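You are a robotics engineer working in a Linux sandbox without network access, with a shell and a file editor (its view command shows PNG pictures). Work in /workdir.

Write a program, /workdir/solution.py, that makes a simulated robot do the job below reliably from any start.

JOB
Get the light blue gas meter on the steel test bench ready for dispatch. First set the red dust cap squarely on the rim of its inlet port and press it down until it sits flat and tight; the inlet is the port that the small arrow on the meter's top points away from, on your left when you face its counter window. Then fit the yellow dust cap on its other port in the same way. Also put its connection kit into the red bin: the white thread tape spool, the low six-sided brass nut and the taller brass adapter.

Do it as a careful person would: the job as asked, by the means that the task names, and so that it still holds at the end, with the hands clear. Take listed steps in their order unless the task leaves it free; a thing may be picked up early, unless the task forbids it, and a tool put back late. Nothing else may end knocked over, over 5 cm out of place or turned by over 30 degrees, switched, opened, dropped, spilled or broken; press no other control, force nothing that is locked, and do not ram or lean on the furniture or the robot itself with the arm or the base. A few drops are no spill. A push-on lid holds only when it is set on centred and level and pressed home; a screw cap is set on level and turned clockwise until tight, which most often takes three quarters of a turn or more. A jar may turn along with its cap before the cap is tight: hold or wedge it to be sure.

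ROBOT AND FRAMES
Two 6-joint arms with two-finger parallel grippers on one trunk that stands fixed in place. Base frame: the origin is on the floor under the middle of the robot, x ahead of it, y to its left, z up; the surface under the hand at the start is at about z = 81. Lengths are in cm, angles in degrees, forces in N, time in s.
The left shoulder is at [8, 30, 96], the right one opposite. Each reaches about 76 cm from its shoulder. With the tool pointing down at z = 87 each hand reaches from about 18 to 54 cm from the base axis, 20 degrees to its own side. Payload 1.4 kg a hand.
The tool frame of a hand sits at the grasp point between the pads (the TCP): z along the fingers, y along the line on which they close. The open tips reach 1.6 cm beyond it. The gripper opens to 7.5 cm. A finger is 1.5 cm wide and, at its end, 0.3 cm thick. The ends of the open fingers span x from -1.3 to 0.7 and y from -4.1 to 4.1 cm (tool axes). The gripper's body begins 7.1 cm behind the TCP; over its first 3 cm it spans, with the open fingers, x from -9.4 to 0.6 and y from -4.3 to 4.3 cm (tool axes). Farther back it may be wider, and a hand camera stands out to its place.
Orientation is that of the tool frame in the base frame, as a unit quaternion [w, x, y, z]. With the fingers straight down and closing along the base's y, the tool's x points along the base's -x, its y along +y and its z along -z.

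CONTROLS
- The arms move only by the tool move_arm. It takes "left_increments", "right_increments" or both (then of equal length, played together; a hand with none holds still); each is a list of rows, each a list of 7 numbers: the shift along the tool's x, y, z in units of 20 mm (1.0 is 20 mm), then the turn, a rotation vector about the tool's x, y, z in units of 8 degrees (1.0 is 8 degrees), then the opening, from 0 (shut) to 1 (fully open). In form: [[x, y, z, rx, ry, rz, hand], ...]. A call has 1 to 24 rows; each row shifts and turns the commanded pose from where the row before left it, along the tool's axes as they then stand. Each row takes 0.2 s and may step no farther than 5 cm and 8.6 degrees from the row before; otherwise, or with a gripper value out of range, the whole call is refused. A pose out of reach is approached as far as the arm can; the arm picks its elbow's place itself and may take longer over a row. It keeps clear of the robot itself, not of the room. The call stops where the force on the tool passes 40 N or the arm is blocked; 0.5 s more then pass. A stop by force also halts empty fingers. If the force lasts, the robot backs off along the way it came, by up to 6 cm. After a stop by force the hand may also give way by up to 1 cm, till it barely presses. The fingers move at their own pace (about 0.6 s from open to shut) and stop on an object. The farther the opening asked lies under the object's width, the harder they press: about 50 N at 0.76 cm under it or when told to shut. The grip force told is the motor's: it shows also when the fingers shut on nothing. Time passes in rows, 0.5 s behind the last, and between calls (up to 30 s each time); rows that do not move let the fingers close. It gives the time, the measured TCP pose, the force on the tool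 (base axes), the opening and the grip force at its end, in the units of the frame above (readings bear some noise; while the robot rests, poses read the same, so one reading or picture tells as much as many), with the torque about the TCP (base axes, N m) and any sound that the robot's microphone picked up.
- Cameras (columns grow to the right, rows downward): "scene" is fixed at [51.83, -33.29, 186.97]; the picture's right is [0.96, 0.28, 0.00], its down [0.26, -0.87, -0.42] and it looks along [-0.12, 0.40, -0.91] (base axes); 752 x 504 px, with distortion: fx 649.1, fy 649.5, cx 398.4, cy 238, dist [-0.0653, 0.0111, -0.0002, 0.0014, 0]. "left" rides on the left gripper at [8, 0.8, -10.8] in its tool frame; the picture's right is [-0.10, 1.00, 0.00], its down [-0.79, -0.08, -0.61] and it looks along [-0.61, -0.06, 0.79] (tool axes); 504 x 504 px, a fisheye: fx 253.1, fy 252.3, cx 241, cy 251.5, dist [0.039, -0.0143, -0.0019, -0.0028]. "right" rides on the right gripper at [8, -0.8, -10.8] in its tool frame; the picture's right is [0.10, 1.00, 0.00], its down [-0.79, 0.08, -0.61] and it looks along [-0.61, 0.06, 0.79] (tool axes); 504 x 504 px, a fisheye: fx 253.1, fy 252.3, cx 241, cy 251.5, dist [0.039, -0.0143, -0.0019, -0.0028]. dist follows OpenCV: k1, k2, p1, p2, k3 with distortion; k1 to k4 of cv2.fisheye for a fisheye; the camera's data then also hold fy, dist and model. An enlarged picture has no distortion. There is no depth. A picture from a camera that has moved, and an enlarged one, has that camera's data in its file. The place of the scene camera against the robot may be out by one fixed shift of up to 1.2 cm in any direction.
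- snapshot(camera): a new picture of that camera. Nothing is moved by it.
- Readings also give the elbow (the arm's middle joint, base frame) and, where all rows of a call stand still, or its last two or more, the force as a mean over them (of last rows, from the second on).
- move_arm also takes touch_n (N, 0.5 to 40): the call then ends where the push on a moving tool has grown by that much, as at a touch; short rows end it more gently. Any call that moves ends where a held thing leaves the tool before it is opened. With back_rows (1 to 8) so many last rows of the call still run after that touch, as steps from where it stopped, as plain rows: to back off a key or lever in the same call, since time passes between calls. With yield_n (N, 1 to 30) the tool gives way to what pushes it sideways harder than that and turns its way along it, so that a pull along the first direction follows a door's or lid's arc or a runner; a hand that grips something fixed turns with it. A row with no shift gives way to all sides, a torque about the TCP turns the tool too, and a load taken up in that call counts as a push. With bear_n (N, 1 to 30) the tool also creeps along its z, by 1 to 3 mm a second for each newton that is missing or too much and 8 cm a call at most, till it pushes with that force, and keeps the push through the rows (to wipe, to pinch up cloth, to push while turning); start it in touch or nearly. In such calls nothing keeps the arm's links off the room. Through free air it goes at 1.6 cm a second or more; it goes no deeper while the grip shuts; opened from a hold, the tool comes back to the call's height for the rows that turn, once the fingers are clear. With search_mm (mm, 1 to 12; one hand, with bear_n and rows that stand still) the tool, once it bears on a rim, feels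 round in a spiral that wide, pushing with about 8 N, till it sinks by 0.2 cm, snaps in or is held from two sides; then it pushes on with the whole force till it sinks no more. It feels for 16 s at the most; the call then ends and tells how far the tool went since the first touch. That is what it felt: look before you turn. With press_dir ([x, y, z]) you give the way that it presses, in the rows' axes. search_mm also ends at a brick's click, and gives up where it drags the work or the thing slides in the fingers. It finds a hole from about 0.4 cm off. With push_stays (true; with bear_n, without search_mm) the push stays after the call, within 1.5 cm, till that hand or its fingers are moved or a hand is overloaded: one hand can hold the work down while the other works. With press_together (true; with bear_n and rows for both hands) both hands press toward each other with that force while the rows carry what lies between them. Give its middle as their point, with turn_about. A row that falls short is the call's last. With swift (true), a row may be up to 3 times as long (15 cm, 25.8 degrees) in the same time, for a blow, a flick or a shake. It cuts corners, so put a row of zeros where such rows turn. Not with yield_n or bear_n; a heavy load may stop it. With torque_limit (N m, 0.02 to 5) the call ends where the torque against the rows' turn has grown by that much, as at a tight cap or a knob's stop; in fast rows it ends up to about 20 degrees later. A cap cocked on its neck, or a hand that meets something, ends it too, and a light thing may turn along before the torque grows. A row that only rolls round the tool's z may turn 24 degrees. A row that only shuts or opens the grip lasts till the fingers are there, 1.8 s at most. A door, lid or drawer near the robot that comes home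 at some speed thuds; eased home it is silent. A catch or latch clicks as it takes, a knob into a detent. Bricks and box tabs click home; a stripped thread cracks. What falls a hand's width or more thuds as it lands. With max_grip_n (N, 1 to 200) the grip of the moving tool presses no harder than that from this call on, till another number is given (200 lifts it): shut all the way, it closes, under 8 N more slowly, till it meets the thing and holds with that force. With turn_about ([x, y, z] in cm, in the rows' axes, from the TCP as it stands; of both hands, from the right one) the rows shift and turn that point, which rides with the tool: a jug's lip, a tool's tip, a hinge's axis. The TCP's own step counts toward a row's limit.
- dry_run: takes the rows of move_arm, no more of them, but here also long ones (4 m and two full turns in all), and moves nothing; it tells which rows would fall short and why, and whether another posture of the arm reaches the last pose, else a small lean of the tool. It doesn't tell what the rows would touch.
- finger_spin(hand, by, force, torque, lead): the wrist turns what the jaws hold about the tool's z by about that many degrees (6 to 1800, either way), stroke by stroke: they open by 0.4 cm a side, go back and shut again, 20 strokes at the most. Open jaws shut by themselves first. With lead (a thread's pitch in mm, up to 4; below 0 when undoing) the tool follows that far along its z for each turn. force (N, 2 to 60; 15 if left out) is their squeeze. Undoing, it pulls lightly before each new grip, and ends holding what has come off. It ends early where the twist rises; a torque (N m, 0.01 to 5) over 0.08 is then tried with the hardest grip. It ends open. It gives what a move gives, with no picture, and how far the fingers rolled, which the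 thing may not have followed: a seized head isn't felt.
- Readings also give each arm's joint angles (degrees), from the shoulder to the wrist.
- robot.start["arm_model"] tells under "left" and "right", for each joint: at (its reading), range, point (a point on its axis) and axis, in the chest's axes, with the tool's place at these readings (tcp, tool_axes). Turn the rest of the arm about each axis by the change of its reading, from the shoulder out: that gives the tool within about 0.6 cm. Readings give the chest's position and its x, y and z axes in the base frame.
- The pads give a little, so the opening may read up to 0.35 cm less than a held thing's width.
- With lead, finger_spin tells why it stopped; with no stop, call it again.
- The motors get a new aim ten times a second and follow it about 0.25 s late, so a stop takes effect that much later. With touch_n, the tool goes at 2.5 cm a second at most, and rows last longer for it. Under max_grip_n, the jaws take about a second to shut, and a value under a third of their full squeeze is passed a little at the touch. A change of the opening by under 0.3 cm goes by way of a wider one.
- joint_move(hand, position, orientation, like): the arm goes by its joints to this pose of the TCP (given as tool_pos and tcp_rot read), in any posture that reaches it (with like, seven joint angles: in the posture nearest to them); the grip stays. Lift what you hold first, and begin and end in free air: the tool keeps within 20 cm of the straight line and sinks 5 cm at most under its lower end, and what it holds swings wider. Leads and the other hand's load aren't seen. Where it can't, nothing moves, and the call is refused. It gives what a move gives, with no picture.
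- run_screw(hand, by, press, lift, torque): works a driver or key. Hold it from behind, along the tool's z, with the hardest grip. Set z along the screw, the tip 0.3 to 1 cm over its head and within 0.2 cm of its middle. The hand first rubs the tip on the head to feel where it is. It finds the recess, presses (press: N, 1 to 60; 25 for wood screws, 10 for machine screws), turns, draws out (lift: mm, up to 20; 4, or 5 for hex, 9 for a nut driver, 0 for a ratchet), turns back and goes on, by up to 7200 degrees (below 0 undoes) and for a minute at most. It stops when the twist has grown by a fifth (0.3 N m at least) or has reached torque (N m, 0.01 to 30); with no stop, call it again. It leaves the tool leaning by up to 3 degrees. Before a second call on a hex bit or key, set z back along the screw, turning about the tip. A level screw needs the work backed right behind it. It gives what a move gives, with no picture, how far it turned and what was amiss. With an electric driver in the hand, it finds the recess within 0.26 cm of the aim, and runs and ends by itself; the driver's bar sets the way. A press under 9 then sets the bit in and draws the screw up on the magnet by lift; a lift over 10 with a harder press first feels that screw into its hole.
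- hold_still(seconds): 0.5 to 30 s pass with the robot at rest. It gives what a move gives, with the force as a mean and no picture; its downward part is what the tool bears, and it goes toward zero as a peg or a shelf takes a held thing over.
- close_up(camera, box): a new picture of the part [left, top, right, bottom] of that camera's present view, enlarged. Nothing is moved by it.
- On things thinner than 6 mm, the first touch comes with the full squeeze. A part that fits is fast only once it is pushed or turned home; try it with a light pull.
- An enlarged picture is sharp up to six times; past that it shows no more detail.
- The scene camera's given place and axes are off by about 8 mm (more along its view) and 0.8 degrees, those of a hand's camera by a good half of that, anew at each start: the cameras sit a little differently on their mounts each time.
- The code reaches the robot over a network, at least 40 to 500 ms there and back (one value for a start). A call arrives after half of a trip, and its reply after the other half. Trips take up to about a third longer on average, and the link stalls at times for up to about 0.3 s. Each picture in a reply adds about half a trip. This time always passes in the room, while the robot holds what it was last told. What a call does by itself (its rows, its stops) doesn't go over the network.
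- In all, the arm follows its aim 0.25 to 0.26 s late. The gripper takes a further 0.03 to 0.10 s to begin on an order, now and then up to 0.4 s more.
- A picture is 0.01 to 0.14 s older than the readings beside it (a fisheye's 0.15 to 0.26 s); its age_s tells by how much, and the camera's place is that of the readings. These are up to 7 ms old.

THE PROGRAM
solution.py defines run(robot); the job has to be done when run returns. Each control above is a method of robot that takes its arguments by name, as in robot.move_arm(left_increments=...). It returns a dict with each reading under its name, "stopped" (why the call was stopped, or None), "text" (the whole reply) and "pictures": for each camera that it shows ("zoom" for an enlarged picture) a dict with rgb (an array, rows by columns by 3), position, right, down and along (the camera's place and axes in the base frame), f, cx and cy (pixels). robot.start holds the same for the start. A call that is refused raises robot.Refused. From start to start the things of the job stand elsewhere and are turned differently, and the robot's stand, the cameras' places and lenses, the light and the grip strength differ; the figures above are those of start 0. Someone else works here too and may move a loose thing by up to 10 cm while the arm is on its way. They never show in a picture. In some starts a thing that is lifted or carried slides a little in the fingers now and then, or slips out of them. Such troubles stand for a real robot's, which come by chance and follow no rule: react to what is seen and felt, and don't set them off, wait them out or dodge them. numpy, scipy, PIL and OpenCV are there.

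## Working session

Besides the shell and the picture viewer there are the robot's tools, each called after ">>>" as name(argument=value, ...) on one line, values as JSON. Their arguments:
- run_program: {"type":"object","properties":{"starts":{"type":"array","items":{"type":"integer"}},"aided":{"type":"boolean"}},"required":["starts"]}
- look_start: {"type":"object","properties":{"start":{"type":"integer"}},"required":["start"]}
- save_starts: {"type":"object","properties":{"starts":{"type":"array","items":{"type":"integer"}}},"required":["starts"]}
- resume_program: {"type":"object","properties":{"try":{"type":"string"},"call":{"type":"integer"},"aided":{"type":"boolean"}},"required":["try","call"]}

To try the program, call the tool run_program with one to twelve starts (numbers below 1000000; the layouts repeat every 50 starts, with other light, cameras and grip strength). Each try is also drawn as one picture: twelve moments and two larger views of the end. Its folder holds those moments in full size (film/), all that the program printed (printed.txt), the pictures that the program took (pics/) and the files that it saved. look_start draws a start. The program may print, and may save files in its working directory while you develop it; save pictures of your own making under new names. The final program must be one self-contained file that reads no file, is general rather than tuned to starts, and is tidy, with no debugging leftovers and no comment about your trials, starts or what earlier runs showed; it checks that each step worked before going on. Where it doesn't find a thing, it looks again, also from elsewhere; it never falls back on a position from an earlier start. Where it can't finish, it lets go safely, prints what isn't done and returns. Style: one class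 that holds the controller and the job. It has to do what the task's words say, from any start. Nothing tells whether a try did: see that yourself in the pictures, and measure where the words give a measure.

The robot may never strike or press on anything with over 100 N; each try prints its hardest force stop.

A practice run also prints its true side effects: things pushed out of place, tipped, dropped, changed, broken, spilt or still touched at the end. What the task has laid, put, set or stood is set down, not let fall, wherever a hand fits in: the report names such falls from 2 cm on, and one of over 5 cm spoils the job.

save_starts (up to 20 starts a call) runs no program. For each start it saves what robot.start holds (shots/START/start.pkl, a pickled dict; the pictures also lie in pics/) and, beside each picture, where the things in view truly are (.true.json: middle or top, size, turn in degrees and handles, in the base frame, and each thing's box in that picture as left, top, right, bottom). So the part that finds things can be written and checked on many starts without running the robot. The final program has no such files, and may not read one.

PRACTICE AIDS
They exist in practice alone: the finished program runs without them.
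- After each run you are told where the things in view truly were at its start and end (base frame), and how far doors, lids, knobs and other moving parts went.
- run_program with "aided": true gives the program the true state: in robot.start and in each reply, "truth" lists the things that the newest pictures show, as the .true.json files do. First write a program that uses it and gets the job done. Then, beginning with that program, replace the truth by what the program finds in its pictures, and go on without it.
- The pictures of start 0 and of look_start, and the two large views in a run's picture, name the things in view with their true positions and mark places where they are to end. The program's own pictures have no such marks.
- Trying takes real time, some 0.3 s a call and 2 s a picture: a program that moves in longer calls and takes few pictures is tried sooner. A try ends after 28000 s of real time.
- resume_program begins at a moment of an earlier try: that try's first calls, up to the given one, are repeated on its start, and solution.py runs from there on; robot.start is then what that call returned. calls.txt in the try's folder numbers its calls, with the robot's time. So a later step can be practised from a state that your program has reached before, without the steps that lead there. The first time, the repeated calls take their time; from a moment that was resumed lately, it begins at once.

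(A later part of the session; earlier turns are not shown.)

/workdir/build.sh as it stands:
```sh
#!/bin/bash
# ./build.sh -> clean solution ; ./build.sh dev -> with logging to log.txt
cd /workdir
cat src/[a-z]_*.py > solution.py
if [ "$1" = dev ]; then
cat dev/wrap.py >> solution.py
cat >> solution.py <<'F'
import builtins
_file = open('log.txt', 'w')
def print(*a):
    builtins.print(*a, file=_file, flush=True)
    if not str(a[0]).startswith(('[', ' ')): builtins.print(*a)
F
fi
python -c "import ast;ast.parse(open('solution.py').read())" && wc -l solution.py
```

```bash
cd /workdir; sed -n 401,900p src/g_job.py; cat dev/wrap.py
```

```text
        raise RuntimeError(f'the {name} is nowhere to be seen')

    def find_edge(self, hand, name):
        """Measure the bench's front edge from beside a thing that has just been located."""
        for attempt in range(1, 4):
            self.edge = front_edge(self.snapshot(hand), self.things[name].origin)
            if self.edge:
                return
            self.travel(hand, *self.viewpoint(hand, name, attempt))

    def inspect_grip(self, hand):
        """See how the held cap sits between the fingers."""
        held = self.held[hand]
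        position, frame = self.pose(hand)
        origin = position + frame @ held.offset
        upright = frame @ self.present_grip(hand)[0][0].T
        view = self.close_up(hand, origin + upright[:, 2] * 0.8, 3.6)
        poses = [(view.eye + (origin - view.eye) * r, upright @ turn(1, pivot))
                 for r in (0.94, 0.97, 1, 1.03, 1.06) for pivot in (0, -6, 6, -14, 14, -25, 25, -40, 40)]
        fit = best_fit(view, SHAPES[held.name], poses, 1.2, lean=5)
        if fit.support < 0.4:
            raise RuntimeError(f'the {held.name} does not sit properly in the fingers')
        told = view.axes @ self.lenses[hand].axes.T @ self.skew[hand].T
        held.offset, held.axis = (fit.origin - view.pivot) @ told, fit.axes[:, 2] @ told

    # ------------------------------------------------------------ picking and putting

    def rate_pick(self, hand, name, origin):
        under = [port for port in PORTS if 'meter' in self.things and length(self.port(port) - origin) < 4.5]
        rating = self.rate(hand, self.grips(hand, name), origin, GRIP_WIDTH[name] + 2.6, (name, *under), (0, 2.5, 5, 10))
        if name == 'nut':
            rating.score -= 0.03 * np.abs(wrap(HEADINGS - self.things[name].yaw, 60))
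        return rating

    def pick(self, hand, name, wishes):
        """Take up a thing that has just been located, with the tilt that suits both it and the wishes' scores."""
        tilt = None
        for look in range(4):
            origin = self.things[name].origin
            rating = self.rate_pick(hand, name, origin)
            rooms = rating.score.max(1)
            if tilt is None or rooms[tilt] < 0:
                tilt = (np.minimum(rooms, wishes) + 0.2 * (rooms + wishes) - 0.004 * TILTS).argmax()
            rating.score[np.arange(len(TILTS)) != tilt] = NO_GOOD
            position, frame, way = self.best(hand, rating, name, 0.01 * (look > 0))
            hover = position + way * np.clip(3.6 + origin[2] - (position + frame @ self.lenses[hand].eye)[2], 6, 10)
            if look == 3 or (look and length(self.pose(hand)[0] - hover) < 1.5):
                break
            self.opening[hand] = min(GRIP_WIDTH[name] + 2.6, FULL_OPENING)
            self.travel(hand, hover, frame)
            if not self.confirm(name, hand):
                raise RuntimeError(f'the {name} is no longer where it was')
        self.creep(hand, position + 3 * way, frame, 0.2)
        self.creep(hand, position, frame)
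        self.set_fingers(hand, 0)
        width = self.reading[hand + '_opening']
        if not GRIP_WIDTH[name] - 0.7 < width < 2 * SHAPES[name].half[0] + 0.3:
            raise RuntimeError(f'the fingers missed the {name}')
        position, frame = self.pose(hand)
        del self.things[name]
        self.held[hand] = SimpleNamespace(name=name, width=width, axis=frame[2], source=origin,
                                          offset=(origin - position) @ frame * [1, 0, 1])
        self.rise(hand, 6)

    def rate_puts(self, hand, name, grips, places):
        """Rate the grips for setting a thing down at each of the (origin, merit) places."""
        ratings, walls = [], self.solids(('bin', name))[1:]
        for origin, merit in places:
            rating = self.rate(hand, grips, origin, GRIP_WIDTH[name] + 0.8, ('bin', name), (0, 2, 5, 10), enough=1.1)
            passing = origin + rating.ways * max(self.bench + 8 - origin[2], 4)
            rating.score += np.where(distance_to(walls, passing) > SHAPES[name].half[0] + 0.3, merit, NO_GOOD)
            ratings.append(vars(rating))
        return SimpleNamespace(**{key: np.concatenate([rating[key] for rating in ratings], 1) for key in ratings[0]})

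    def bin_places(self, name, step, drops):
        """Where a thing can stand in the bin: on a free part of the floor, toward an end, or squarely on the spool."""
        radius, places = SHAPES[name].half[0], []
        for x in np.arange(-3, 3.1, step):
            for y in np.arange(-4.5, 4.6, step):
                gaps = [length(place[:2] - [x, y]) - SHAPES[item].half[0] for item, place in self.stowed.items()]
                gap = min([5.2 - abs(x), y + 7.1, 6.5 - y] + gaps) - radius
                if gap > 0.2:
                    places.append(([x, y, BIN_FLOOR], min(gap - 0.8, 0) + 0.12 * (abs(y) - 3) * (name != KIT[-1])))
        if 'tape' in self.stowed and len(self.stowed) == 1:
            places.append((self.stowed['tape'] + UP * SHAPES['tape'].height, -0.7))
        places = places or [([0, 0, 4], 0)]
        return [(self.place('bin', place) + UP * drop, merit + DROPS[drop]) for place, merit in places for drop in drops]

    def bench_places(self, near):
        """Free places along the bench's front edge, those near a point preferred."""
        rows = self.edge + np.array([5, 9]) if self.edge else [near[0]]
        places = [np.array([x, y, self.bench]) for x in rows for y in np.arange(-48, 49, 4)]
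        return [(place, -0.01 * length(place - near)) for place in places if distance_to(self.solids()[1:], place) > 5]

    def put(self, hand, position, frame, way):
        """Lower the held thing along a way until it stands, let go and lift the hand."""
        held = self.held[hand]
        self.creep(hand, position + 9 * way, frame, 0.2, 3)
        self.creep(hand, position + 3 * way, frame, 0.2, 3)
        self.creep(hand, position - 0.3 * UP, frame, 0.15, 3)
        if self.pose(hand)[0][2] > position[2] + 1.2:
            raise RuntimeError(f'something is in the way of the {held.name}')
        self.let_go(hand, 0.9)
        self.creep(hand, position + 10 * way, frame, calls=1)

    def let_go(self, hand, gap):
        held, self.held[hand] = self.held[hand], None
        position, frame = self.pose(hand)
        self.things[held.name] = SimpleNamespace(origin=position + frame @ held.offset, yaw=0.0)
        self.set_fingers(hand, self.reading[hand + '_opening'] + gap)

    def put_on_bench(self, hand, places):
        rating = self.rate_puts(hand, self.held[hand].name, self.present_grip(hand), places)
        position, frame, way = self.best(hand, rating, 'bench')
        self.travel(hand, position + 9 * way, frame)
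        self.put(hand, position, frame, way)

    # ------------------------------------------------------------ the caps

    def rate_port(self, hand, port, grips):
        """Rate the grips for holding a cap just over a port's rim."""
        return self.rate(hand, grips, self.port(port) + UP * (RIM + 0.5), 5.6, (port, *CAPS), (-0.5 - SKIRT, 0, 2, 4))

    def rests_on(self, cap, port):
        offset = self.things[cap].origin - self.port(port) - UP * (RIM - SKIRT)
        return length(offset[:2]) < 0.9 and abs(offset[2]) < 0.7

    def fetch_cap(self, hand, cap, helper, wishes):
        """Take up a located cap with a tilt that the wishes allow; the helper first moves it if it lies badly."""

        def worth(origin):
            return np.minimum(self.rate_pick(hand, cap, origin).score.max(1), wishes).max()

        origin = self.things[cap].origin
        present = worth(origin)
        if present < min(0.5, wishes.max() - 0.3):
            places = [(place, merit + min(worth(place), 1.2)) for place, merit in self.bench_places(origin)]
            places = [(place, merit) for place, merit in places if merit > max(present, NO_GOOD / 2) + 0.2]
            if places:
                self.pick(helper, cap, self.rate_puts(helper, cap, self.grips(helper, cap), places).score.max(1))
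                self.put_on_bench(helper, places)
                helper = None
        if helper != hand:
            self.locate(cap, hand)
        self.pick(hand, cap, wishes)

    def measure_port(self, hand, port, reach):
        """Fit the port's thread in a close-up and shift the meter to match."""
        meter = self.things['meter']
        fit = self.examine('port', hand, self.port(port), meter.yaw, reach)
        if not fit:
            raise RuntimeError(f'the {port} is not where it was')
        self.level(hand, fit)
        meter.origin = meter.origin + fit.origin - self.port(port)

    def seat(self, hand, port):
        """Set the held cap on the port, so that it sinks over the rim, and let go."""
        self.locate('meter', hand)
        self.inspect_grip(hand)
        position, frame, way = self.best(hand, self.rate_port(hand, port, self.present_grip(hand)), port)
        ahead = heading_of(frame)
        swing = turn(2, np.degrees(np.arctan2(ahead[1], ahead[0])))
        lowest_look = np.clip(self.port(port)[2] + 1.8 - (position + frame @ self.lenses[hand].eye)[2], 0.7, 4.5)

        def over_rim(height, beyond=0.0):
            (upright,), (lever,) = self.present_grip(hand)
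            target = self.port(port) + UP * (RIM + height) + (way - UP) * max(height - 0.7, 0) + ahead * beyond
            return target - swing @ lever, swing @ upright

        def depth():
            here, axes = self.pose(hand)
            return RIM - (here + axes @ self.held[hand].offset - self.port(port))[2]

        self.travel(hand, *over_rim(max(lowest_look, 3.0)))
        self.measure_port(hand, port, 1.5)
        for beyond in (0.05, 0.25, -0.2, 0.45):
            self.creep(hand, *over_rim(lowest_look, beyond))
            self.inspect_grip(hand)
            self.measure_port(hand, port, 0.4)
            self.creep(hand, *over_rim(0.3, beyond), 0.05, 8)
            for back in (0, 0.2, 0.4):
                self.creep(hand, *over_rim(-0.7, beyond - back), 0.1, 3)
                if depth() > 0.45:
                    here, axes = self.pose(hand)
                    self.creep(hand, here - UP * (SKIRT + 0.1 - depth()), axes, 0.1, 3)
                    break
            if depth() > 0.85:
                self.let_go(hand, 1.4)
                self.rise(hand, 5)
                return
            self.rise(hand, 1.5)
        raise RuntimeError(f'the cap does not slip over the {port}')

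    def press(self, hand, cap, port):
        """Press the middle of the seated cap with the shut fingertips until it snaps home."""
        frames = attitude(TILTS, 0)
        grips = frames @ self.skew[hand].T, frames @ TIP_CORNER

        def on_top():
            rating = self.rate(hand, grips, self.things[cap].origin + UP * SHAPES[cap].height, 0.8, (port, cap), (0, 4))
            rating.score -= 0.1 * np.maximum(TILTS - 74, 0)[:, None]
            return self.best(hand, rating, cap, 0.01)

        for force in (18, 24, 30):
            position, frame, way = on_top()
            self.opening[hand] = 0.8
            self.travel(hand, position + 4 * way, frame)
            if not self.confirm(cap, hand, 1.0) or not self.rests_on(cap, port):
                raise RuntimeError(f'the {cap} does not sit squarely on the {port}')
            position, frame, way = on_top()
            self.creep(hand, position + 0.4 * UP, frame, 0.08)
            self.creep(hand, position - 0.3 * UP, frame, calls=2)
            here, axes, joint_axes, joint_points = forward(hand, self.joints(hand))
            arms = np.cross(here + axes @ TIP_CORNER - joint_points, -UP) / 100
            stroke = np.degrees(np.sum(arms * joint_axes, 1) * force / STIFFNESS)
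            shares = np.r_[np.linspace(0.1, 1, 10), 1, 1, 1, np.linspace(0.9, 0, 10)]
            self.play(hand, self.aim[hand] + shares[:, None] * stroke)
            self.rise(hand, 4)
            if self.snapped:
                return
        raise RuntimeError(f'the {cap} does not snap home')

    def fit_cap(self, cap, port):
        self.locate('meter', 'right')
        wishes = {hand: self.rate_port(hand, port, self.grips(hand, cap)).score.max(1) - 0.04 * np.maximum(TILTS - 68, 0)
                  for hand in SIDE}
        hand = 'right' if wishes['right'].max() > min(0.6, wishes['left'].max() - 0.5) else 'left'
        helper = self.locate(cap)
        if self.edge is None:
            self.find_edge(helper, cap)
        if self.rests_on(cap, port):
            hand = helper
        else:
            self.snapped = False
            self.fetch_cap(hand, cap, helper, wishes[hand])
            self.seat(hand, port)
        self.press(hand, cap, port)
        del self.things[cap]
        self.capped.append(port)
        self.shapes['meter'] = meter_shape(self.capped)

    # ------------------------------------------------------------ the kit

    def note_stowed(self, name):
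        """Note where a thing stands in the bin; False if it is not in there."""
        box = self.things['bin']
        offset = (self.things[name].origin - box.origin) @ turn(2, box.yaw)
        self.stowed.pop(name, None)
        if np.all(np.abs(offset) < [5.2, 7.2, 5]):
            self.stowed[name] = offset
        return name in self.stowed

    def stow(self, name):
        self.locate('bin', 'left')
        hand = self.locate(name)
        if self.note_stowed(name):
            return
        places = self.bin_places(name, 1.5, (0, 1.4, 2.8))
        self.pick(hand, name, self.rate_puts(hand, name, self.grips(hand, name), places).score.max(1))
        self.locate('bin', hand)
        for look in range(3):
            rating = self.rate_puts(hand, name, self.present_grip(hand), self.bin_places(name, 0.75, DROPS))
            position, frame, way = self.best(hand, rating, 'bin', 0.002)
            if look and length(self.pose(hand)[0] - position - 10 * way) < 3:
                break
            self.travel(hand, position + 10 * way, frame)
            if not self.confirm('bin', hand):
                raise RuntimeError('the bin is no longer where it was')
        self.put(hand, position, frame, way)
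        self.note_stowed(name)
        self.locate('bin', hand)
        if not self.confirm(name, hand):
            self.survey(name)
        if not self.note_stowed(name):
            raise RuntimeError(f'the {name} is not in the bin')

    # ------------------------------------------------------------ the whole job

    def get_clear(self):
        """Get both hands empty and away from the things, setting down what they hold."""
        for hand in SIDE:
            if self.held[hand]:
                self.rise(hand, 6)
                self.put_on_bench(hand, self.bench_places(self.held[hand].source))
            elif not self.is_parked(hand):
                self.set_fingers(hand, self.reading[hand + '_opening'] + 1.5)
                self.rise(hand, 6)

    def attempt(self, what, step, *arguments):
        """Try a step until it works, getting the hands clear after each failure."""
        for number in range(ATTEMPTS):
            try:
                if number or any(self.held.values()):
                    self.get_clear()
                step(*arguments)
                return True
            except (RuntimeError, self.robot.Refused) as trouble:
                print(f'{what}: {trouble}')
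        return False

    def prepare(self):
        for hand in SIDE:
            self.calibrate(hand)
        self.survey('meter', 'bin', *CAPS, *KIT)

    def run(self):
        undone = []
        self.attempt('looking round', self.prepare)
        for cap, port in CAPS.items():
            if undone or not self.attempt(cap, self.fit_cap, cap, port):
                undone.append(f'the {cap} is not on the {port}')
        self.attempt('meter', self.locate, 'meter', 'left')
        for name in KIT:
            if not self.attempt(name, self.stow, name):
                undone.append(f'the {name} is not in the bin')
        if not self.attempt('parking', self.park, *SIDE):
            undone.append('the hands are not parked')
        print('Not done: ' + '; '.join(undone) if undone else 'The meter is capped and its kit is in the bin.')


def run(robot):
    Job(robot).run()

# ================= development logging only
import pickle, functools, time as _time, traceback
np.set_printoptions(suppress=True, linewidth=220, precision=2)
_LOG = []; _J = []; _TRUTH = {}; _NAMES = {'meter': 'gas meter', 'bin': 'flat-cell bin', 'tape': 'thread tape', 'nut': 'union nut', 'adapter': 'brass adapter', 'red cap': 'dust cap', 'yellow cap': 'dust cap'}
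class _Spy:
    def __init__(s, robot): s._r = robot; s.start = robot.start; s.Refused = robot.Refused; s.truth = []; s.take(robot.start)
    def take(s, r):
        t = r.get('truth') or []
        t = t['things'] if isinstance(t, dict) else t
        if t: s.truth = t
        return r
    def __getattr__(s, k):
        f = getattr(s._r, k)
        def g(**kw):
            r = s.take(f(**kw)); s.n = s.__dict__.get('n', 0) + 1
            for l in r['text'].splitlines():
                if l.startswith('heard'): print('     ', l)
            return r
        return g
def _true(name, near):
    c = [t for t in _J[0].robot.truth if t['name'] == _NAMES.get(name, 'gas meter') and 'foot_top_z' in t]
    if not c: return ''
    t = min(c, key=lambda t: length(np.array(t['centre']) - near)); o = np.array([*t['centre'][:2], t['foot_top_z'][0]])
    if t['name'] == 'gas meter':
        o = o + turn(2, t['yaw']) @ [0, 1.6, 24.57]
        if name != 'meter': o = min((o + turn(2, t['yaw']) @ [x, 0, 0] for x in (-6.5, 6.5)), key=lambda p: length(p - near))
    return f"err {(near - o).round(1)} ty{t['yaw']:.0f} tt{t['tilt']}"
def _say(*a): print(f"[{_J[0].robot.__dict__.get('n', 0)} {_J[0].reading['time']:.0f}]", *a)
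_best_fit = best_fit
def best_fit(view, shape, poses, reach, lean):
    f = _best_fit(view, shape, poses, reach, lean); name = ([k for k, v in SHAPES.items() if v is shape] + ['meter'])[0]
    v = dict(vars(view)); v['rgb'] = cv2.imencode('.jpg', np.clip(view.rgb, 0, 255).astype(np.uint8), [cv2.IMWRITE_JPEG_QUALITY, 97])[1]
    _LOG.append(dict(name=name, view=v, origin=f.origin, axes=f.axes, support=f.support, truth=_J[0].robot.truth, guess=poses[len(poses) // 2], reach=reach, capped=list(_J[0].capped)))
    _say(f"  fit#{len(_LOG)-1} {name} {'scene' if view.eye[2] > 150 else 'hand'} {f.origin.round(1)} y{np.degrees(np.arctan2(f.axes[1,0], f.axes[0,0])):.0f} ln {np.degrees(np.cross(f.axes[:,2], UP))[:2].round(0)} sup {f.support:.2f}", _true(name, f.origin))
    return f
def _desc(job, hand):
    p, F = job.pose(hand); F = F @ job.skew[hand]
    return f"{hand[0]} at {p.round(1)} tilt {np.degrees(np.arccos(-F[2,2])):.0f} hd {np.degrees(np.arctan2(-F[0,1], F[1,1])):.0f} op {job.reading[hand+'_opening']}"
def _hook(name, after=None, before=None):
    f = getattr(Job, name)
    @functools.wraps(f)
    def g(s, *a, **k):
        n0 = s.robot.__dict__.get('n', 0)
        if before: before(s, a)
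        r = f(s, *a, **k)
        if after: after(s, a, r, s.robot.__dict__.get('n', 0) - n0)
        return r
    setattr(Job, name, g)
_hook('travel', lambda s, a, r, n: _say('travel', _desc(s, a[0])))
_hook('creep', lambda s, a, r, n: _say(f'  creep {n}', _desc(s, a[0]), 'miss', s.pose(a[0])[0] - a[1], 'lead', (s.aim[a[0]] - s.joints(a[0])).round(1)))
_hook('calibrate', lambda s, a, r, n: _say('mount', a[0], s.mount[a[0]], n))
_hook('level', lambda s, a, r, n: _say('     skew', to_vector(s.skew[a[0]]).round(1), '->', a[1].origin))
_hook('find_edge', lambda s, a, r, n: _say('edge', s.edge))
_hook('best', lambda s, a, r, n: _say('  best', a[2], 'score %.2f' % a[1].score.max(), r[0], r[2]))
_hook('set_fingers', lambda s, a, r, n: _say('fingers', _desc(s, a[0])))
_hook('inspect_grip', lambda s, a, r, n: _say('  grip', s.held[a[0]].offset, s.held[a[0]].axis))
for _n in ('fetch_cap', 'seat', 'press', 'stow', 'pick', 'put', 'survey', 'locate', 'get_clear', 'fit_cap'):
    _hook(_n, before=lambda s, a, _n=_n: _say('==', _n, *[x for x in a if isinstance(x, (str, list))]))
_arrow = arrow_match
def arrow_match(*a):
    m = _arrow(*a); _say('     arrow %.2f' % m); return m
_edge = front_edge
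def front_edge(view, near):
    v = dict(vars(view)); v['rgb'] = cv2.imencode('.jpg', np.clip(view.rgb, 0, 255).astype(np.uint8), [cv2.IMWRITE_JPEG_QUALITY, 97])[1]
    _LOG.append(dict(name='edge', view=v, origin=near, truth=_J[0].robot.truth)); return _edge(view, near)
_lip = lip_match
def lip_match(*a):
    m = _lip(*a); _say('     lip %.2f' % m); return m
def run(robot):
    job = Job(_Spy(robot)); _J.append(job)
    try: job.run()
    except Exception: print(traceback.format_exc())
    finally: pickle.dump(_LOG, open('log.pkl', 'wb'))
```

```bash
cd /workdir; ./build.sh dev; ls runs | tail -5; cat dev/fake.py
```

```text
1407 solution.py
013_start4
013_start5
014_start1
014_start2
014_start5
"""Offline planning test: perfect arm, perfect sight."""
import sys,glob,time,os,json,traceback
exec(''.join(open(f).read() for f in sorted(glob.glob('/workdir/src/[a-z]_*.py'))))
np.set_printoptions(suppress=True,linewidth=200,precision=1)
os.chdir('/workdir/dev'); sys.path.insert(0,'.')
from reach import layout
def world(i,seed=None):
    T=layout(i); W={}; caps=sorted([t for k,t in T.items() if 'dust' in k],key=lambda t:-t['centre'][0])
    red=np.array([*caps[0]['centre'][:2],81.]); W['red cap']=[red,0]; W['yellow cap']=[red-[2,6,0],0]
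    for k,n in (('bin','flat-cell bin'),('tape','thread tape'),('nut','union nut'),('adapter','brass adapter')): W[k]=[np.array([*T[n]['centre'][:2],81.]),T[n]['yaw']]
    m=T['gas meter']; W['meter']=[np.array([*m['centre'][:2],81.])+turn(2,m['yaw'])@[0,1.6,24.57],m['yaw']]
    edge=red[0]-8
    if seed is not None:
        g=np.random.default_rng(seed*100+i); c=W['meter'][0]-turn(2,m['yaw'])@[0,1.6,0]; y=g.uniform(-180,180); W['meter']=[c+turn(2,y)@[0,1.6,0],y]
        R={'meter':11,'bin':9}
        def ok(): return all(length((W[a][0]-W[b][0])[:2])>R.get(a,2.9)+R.get(b,2.9) for a in W for b in W if a<b and k in (a,b)) and edge+R.get(k,3)*.7<W[k][0][0]<edge+24
        k=g.choice(list(W)); o=W[k][0]
        for _ in range(50):
            a=g.uniform(0,6.3); W[k][0]=o+g.uniform(4,10)*np.array([np.cos(a),np.sin(a),0])
            if ok(): break
        else: W[k][0]=o
        print('  moved',k,W[k][0]-o,'meter yaw %.0f'%y)
    return W,edge
class R:
    class Refused(Exception): pass
    def __init__(s):
        s.P={h:[np.array([39.5,30*SIDE[h],89.]),attitude(0,0),7.5] for h in SIDE}; s.start=s.read(); s.start['pictures']={}; s.t=0
    def read(s):
        r={'stopped':None,'text':'heard: snap'}
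        for h,(p,F,o) in s.P.items(): r[h+'_tool_pos']=p.copy(); r[h+'_tcp_rot']=np.roll(Rotation.from_matrix(F).as_quat(),1); r[h+'_opening']=o
        return r
    def move_arm(s,**k):
        (h,rows),=k.items(); h=h.split('_')[0]; P=s.P[h]
        for r in np.array(rows):
            assert length(r[:3])*2<5 and length(r[3:6])*8<8.6, r
            P[0]=P[0]+P[1]@r[:3]*2; P[1]=P[1]@to_matrix(r[3:6]*8); P[2]=r[6]*7.5 or GRIP_WIDTH[s.job.target]; s.t+=.2
        return s.read()
FRICTION=FRICTION*0
class F(Job):
    def __init__(s,W,edge):
        r=R(); r.job=s; Job.__init__(s,r); s.W=W; s.E=edge; s.out=[]
        for h in SIDE: s.lenses[h]=SimpleNamespace(eye=np.array([8,.8*SIDE[h],-10.8]))
    def calibrate(s,h):
        for p,hd in ((CLEAR,0),(PARKED,45)): s.play(h,joint_path([s.aim[h],inverse(h,p*[1,SIDE[h],1],attitude(0,hd*SIDE[h]))],2.3))
    def snapshot(s,c): pass
    def confirm(s,n,c,reach=2): s.things[n]=SimpleNamespace(origin=s.W[n][0].copy(),yaw=s.W[n][1]); return True
    def scan(s,n,c,v): return s.confirm(n,c)
    def find_edge(s,h,n): s.edge=s.E
    def inspect_grip(s,h): pass
    def measure_port(s,*a): pass
    def pick(s,h,n,w): s.target=n; Job.pick(s,h,n,w); s.out.append(f"| {n[:3]} {h[0]} pick {s.last}")
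    def let_go(s,h,g):
        n=s.held[h].name; Job.let_go(s,h,g); o=s.things[n].origin.copy(); b=s.W['bin']; l=(o-b[0])@turn(2,b[1])
        s.out.append(f'put {s.last}'+(f' {l+[0,0,-.1]}' if n in KIT else ''))
        if n in KIT: o[2]=81.4+1.5*(n!='tape' and length((o-s.W['tape'][0])[:2])<2)
        elif o[2]<90: o[2]=81
        s.W[n]=[o,0]
    def best(s,h,r,what,inertia=0):
        p,Fr,w=Job.best(s,h,r,what,inertia); s.last=f"t{np.degrees(np.arccos(-Fr[2,2])):.0f}h{np.degrees(np.arctan2(-Fr[0,1],Fr[1,1])):.0f}={r.score.max():.1f}"; return p,Fr,w
if __name__=='__main__':
    seed=int(sys.argv[1]) or None
    for i in map(int,sys.argv[2:]):
        t=time.time(); j=F(*world(i,seed)); j.run(); print(i,f'{time.time()-t:.0f}s',*j.out,flush=True)
```

>>> run_program(starts=[0,1,2], aided=true)

```text
start 0: the program ran to its end; ended at 529 s after 304 calls; force stops 0; side effects: none; picture: runs/016_start0/film.png
truly, at the start (base frame, cm): gas meter middle [52.0, -7.0, 95.0], turned 16.0 degrees; thread tape middle [45.1, 13.1, 81.7], turned 47.0 degrees; flat-cell bin middle [59.0, 16.0, 85.0], turned 0.0 degrees; union nut middle [42.2, 30.9, 81.9], turned -73.0 degrees; brass adapter middle [52.3, 34.0, 83.0], turned -51.0 degrees; dust cap middle [46.0, -32.0, 81.8], turned -90.0 degrees; dust cap middle [48.0, -26.0, 81.8], turned -90.0 degrees; clamp button middle [39.6, 42.5, 76.7], slid to -0.0 (shut 0.0, open 0.4); jack knob middle [69.5, -23.0, 85.2], turned to 1079.3 degrees (shut 0.0, open 1080.0); flow nozzle middle [69.5, 27.0, 83.1], turned -90.0 degrees; left flap latch middle [41.4, 36.8, 58.4], slid to 0.0 (shut 0.0, open 2.0); flow nozzle middle [69.0, 20.0, 83.1], turned -70.0 degrees; worn gasket middle [68.5, 10.0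, 81.1], turned -90.0 degrees; gasket middle [70.0, -10.0, 81.1], turned -90.0 degrees; jack plate middle [82.0, -23.0, 89.7], slid to 2.4 (shut 0.0, open 2.4); clamp ram middle [79.0, 46.5, 94.5], slid to 0.0 (shut -0.1, open 3.4)
truly, at the end (base frame, cm): gas meter middle [52.0, -7.0, 95.0], turned 16.0 degrees; thread tape middle [59.2, 14.4, 82.1], turned 48.0 degrees; flat-cell bin middle [59.0, 16.2, 85.0], turned 0.0 degrees; union nut middle [59.7, 14.2, 83.8], turned -83.0 degrees; brass adapter middle [61.0, 20.0, 83.4], turned -23.0 degrees; clamp button middle [39.6, 42.5, 76.7], slid to -0.0 (shut 0.0, open 0.4)
truly, parts that move: clamp button slides from 0 (shut) to 4 (open) mm: -0 at the start, -0 to -0 on the way, -0 at the end; jack knob turns from 0 (shut) to 1080 (open) degrees: 1079.3 at the start, 1079.3 to 1079.3 on the way, 1079.3 at the end; left flap latch slides from 0 (shut) to 20 (open) mm: 0 at the start, 0 to 0 on the way, 0 at the end; jack plate slides from 0 (shut) to 24 (open) mm: 24 at the start, 24 to 24 on the way, 24 at the end; clamp ram slides from -1 (shut) to 34 (open) mm: 0 at the start, 0 to 0 on the way, 0 at the end; jack link turns from -10 (shut) to 1 (open) degrees: -0 at the start, -0 to -0 on the way, -0 at the end; jack link turns from -10 (shut) to 1 (open) degrees: -0 at the start, -0 to -0 on the way, -0 at the end; pipe sealing head slides from 0 (shut) to 9 (open) mm: 3.3 at the start, 3.3 to 3.3 on the way, 3.3 at the end
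The meter is capped and its kit is in the bin.

start 1: the program ran to its end; ended at 448 s after 241 calls; force stops 0; side effects: none; picture: runs/016_start1/film.png
truly, at the start (base frame, cm): gas meter middle [58.1, -2.9, 95.0], turned 76.0 degrees; thread tape middle [50.0, 26.2, 81.7], turned 50.0 degrees; flat-cell bin middle [64.0, 27.2, 85.0], turned 0.0 degrees; union nut middle [52.3, 49.8, 81.9], turned -156.0 degrees; brass adapter middle [65.0, 40.3, 83.0], turned -158.0 degrees; dust cap middle [51.0, -32.0, 81.8], turned -90.0 degrees; dust cap middle [53.0, -26.0, 81.8], turned -90.0 degrees; clamp button middle [44.6, 42.5, 76.7], slid to -0.0 (shut 0.0, open 0.4); left flap latch middle [46.4, 36.8, 58.4], slid to 0.0 (shut 0.0, open 2.0); flow nozzle middle [74.0, 31.2, 83.1], turned -70.0 degrees; jack knob middle [74.5, -23.0, 85.2], turned to 1079.3 degrees (shut 0.0, open 1080.0); worn gasket middle [73.5, 21.2, 81.1], turned -90.0 degrees; flow nozzle middle [74.5, 38.2, 83.1], turned -90.0 degrees; blanking cap middle [75.0, -42.0, 81.3], turned -90.0 degrees; pipe clamp middle [74.9, -51.2, 81.7], turned 110.0 degrees
truly, at the end (base frame, cm): gas meter middle [58.0, -2.9, 95.0], turned 76.0 degrees; thread tape middle [65.3, 25.8, 82.1], turned 53.0 degrees; flat-cell bin middle [63.9, 27.3, 85.0], turned 0.0 degrees; union nut middle [64.9, 25.8, 83.8], turned -150.0 degrees; brass adapter middle [63.3, 31.2, 83.4], turned -133.0 degrees; clamp button middle [44.6, 42.5, 76.7], slid to -0.0 (shut 0.0, open 0.4)
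truly, parts that move: clamp button slides from 0 (shut) to 4 (open) mm: -0 at the start, -0 to -0 on the way, -0 at the end; left flap latch slides from 0 (shut) to 20 (open) mm: 0 at the start, 0 to 0 on the way, 0 at the end; jack knob turns from 0 (shut) to 1080 (open) degrees: 1079.3 at the start, 1079.3 to 1079.3 on the way, 1079.3 at the end; pick-up head turns from 0 (shut) to 50 (open) degrees: 0 at the start, 0 to 0 on the way, 0 at the end; jack plate slides from 0 (shut) to 24 (open) mm: 24 at the start, 24 to 24 on the way, 24 at the end; pipe sealing head slides from 0 (shut) to 9 (open) mm: 3.3 at the start, 3.3 to 3.3 on the way, 3.3 at the end; jack link turns from -10 (shut) to 1 (open) degrees: -0 at the start, -0 to -0 on the way, -0 at the end; jack link turns from -10 (shut) to 1 (open) degrees: -0 at the start, -0 to -0 on the way, -0 at the end
The meter is capped and its kit is in the bin.

start 2: the program ran to its end; ended at 490 s after 286 calls; force stops 0; side effects: none; picture: runs/016_start2/film.png
truly, at the start (base frame, cm): gas meter middle [62.2, 0.3, 95.0], turned -179.0 degrees; thread tape middle [51.1, 15.5, 81.7], turned -147.0 degrees; flat-cell bin middle [64.0, 23.3, 85.0], turned 0.0 degrees; union nut middle [58.7, 39.9, 81.9], turned 55.0 degrees; brass adapter middle [51.4, 45.8, 83.0], turned -44.0 degrees; dust cap middle [51.0, -32.0, 81.8], turned -90.0 degrees; dust cap middle [53.0, -26.0, 81.8], turned -90.0 degrees; clamp button middle [44.6, 42.5, 76.7], slid to -0.0 (shut 0.0, open 0.4); left flap latch middle [46.4, 36.8, 58.4], slid to 0.0 (shut 0.0, open 2.0); flow nozzle middle [74.0, 27.3, 83.1], turned -70.0 degrees; flow nozzle middle [74.5, 34.3, 83.1], turned -90.0 degrees;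 jack knob middle [74.5, -23.0, 85.2], turned to 1079.3 degrees (shut 0.0, open 1080.0); worn gasket middle [73.5, 17.3, 81.1], turned -90.0 degrees; blanking cap middle [75.0, -42.0, 81.3], turned -90.0 degrees; pipe clamp middle [74.9, -51.2, 81.7], turned 110.0 degrees
truly, at the end (base frame, cm): gas meter middle [62.2, 0.3, 95.0], turned -179.0 degrees; thread tape middle [65.9, 22.7, 82.1], turned -113.0 degrees; flat-cell bin middle [64.0, 23.5, 85.0], turned 0.0 degrees; union nut middle [66.3, 23.0, 83.8], turned 80.0 degrees; brass adapter middle [62.6, 26.0, 83.4], turned -65.0 degrees; clamp button middle [44.6, 42.5, 76.7], slid to -0.0 (shut 0.0, open 0.4)
truly, parts that move: clamp button slides from 0 (shut) to 4 (open) mm: -0 at the start, -0 to -0 on the way, -0 at the end; left flap latch slides from 0 (shut) to 20 (open) mm: 0 at the start, 0 to 0 on the way, 0 at the end; jack knob turns from 0 (shut) to 1080 (open) degrees: 1079.3 at the start, 1079.3 to 1079.3 on the way, 1079.3 at the end; pipe sealing head slides from 0 (shut) to 9 (open) mm: 3.3 at the start, 3.3 to 3.3 on the way, 3.3 at the end; pick-up head turns from 0 (shut) to 50 (open) degrees: 0 at the start, 0 to 0 on the way, 0 at the end; jack plate slides from 0 (shut) to 24 (open) mm: 24 at the start, 24 to 24 on the way, 24 at the end; jack link turns from -10 (shut) to 1 (open) degrees: -0 at the start, -0 to -0 on the way, -0 at the end; jack link turns from -10 (shut) to 1 (open) degrees: -0 at the start, -0 to -0 on the way, -0 at the end
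red cap: the red cap is no longer where it was
The meter is capped and its kit is in the bin.
```

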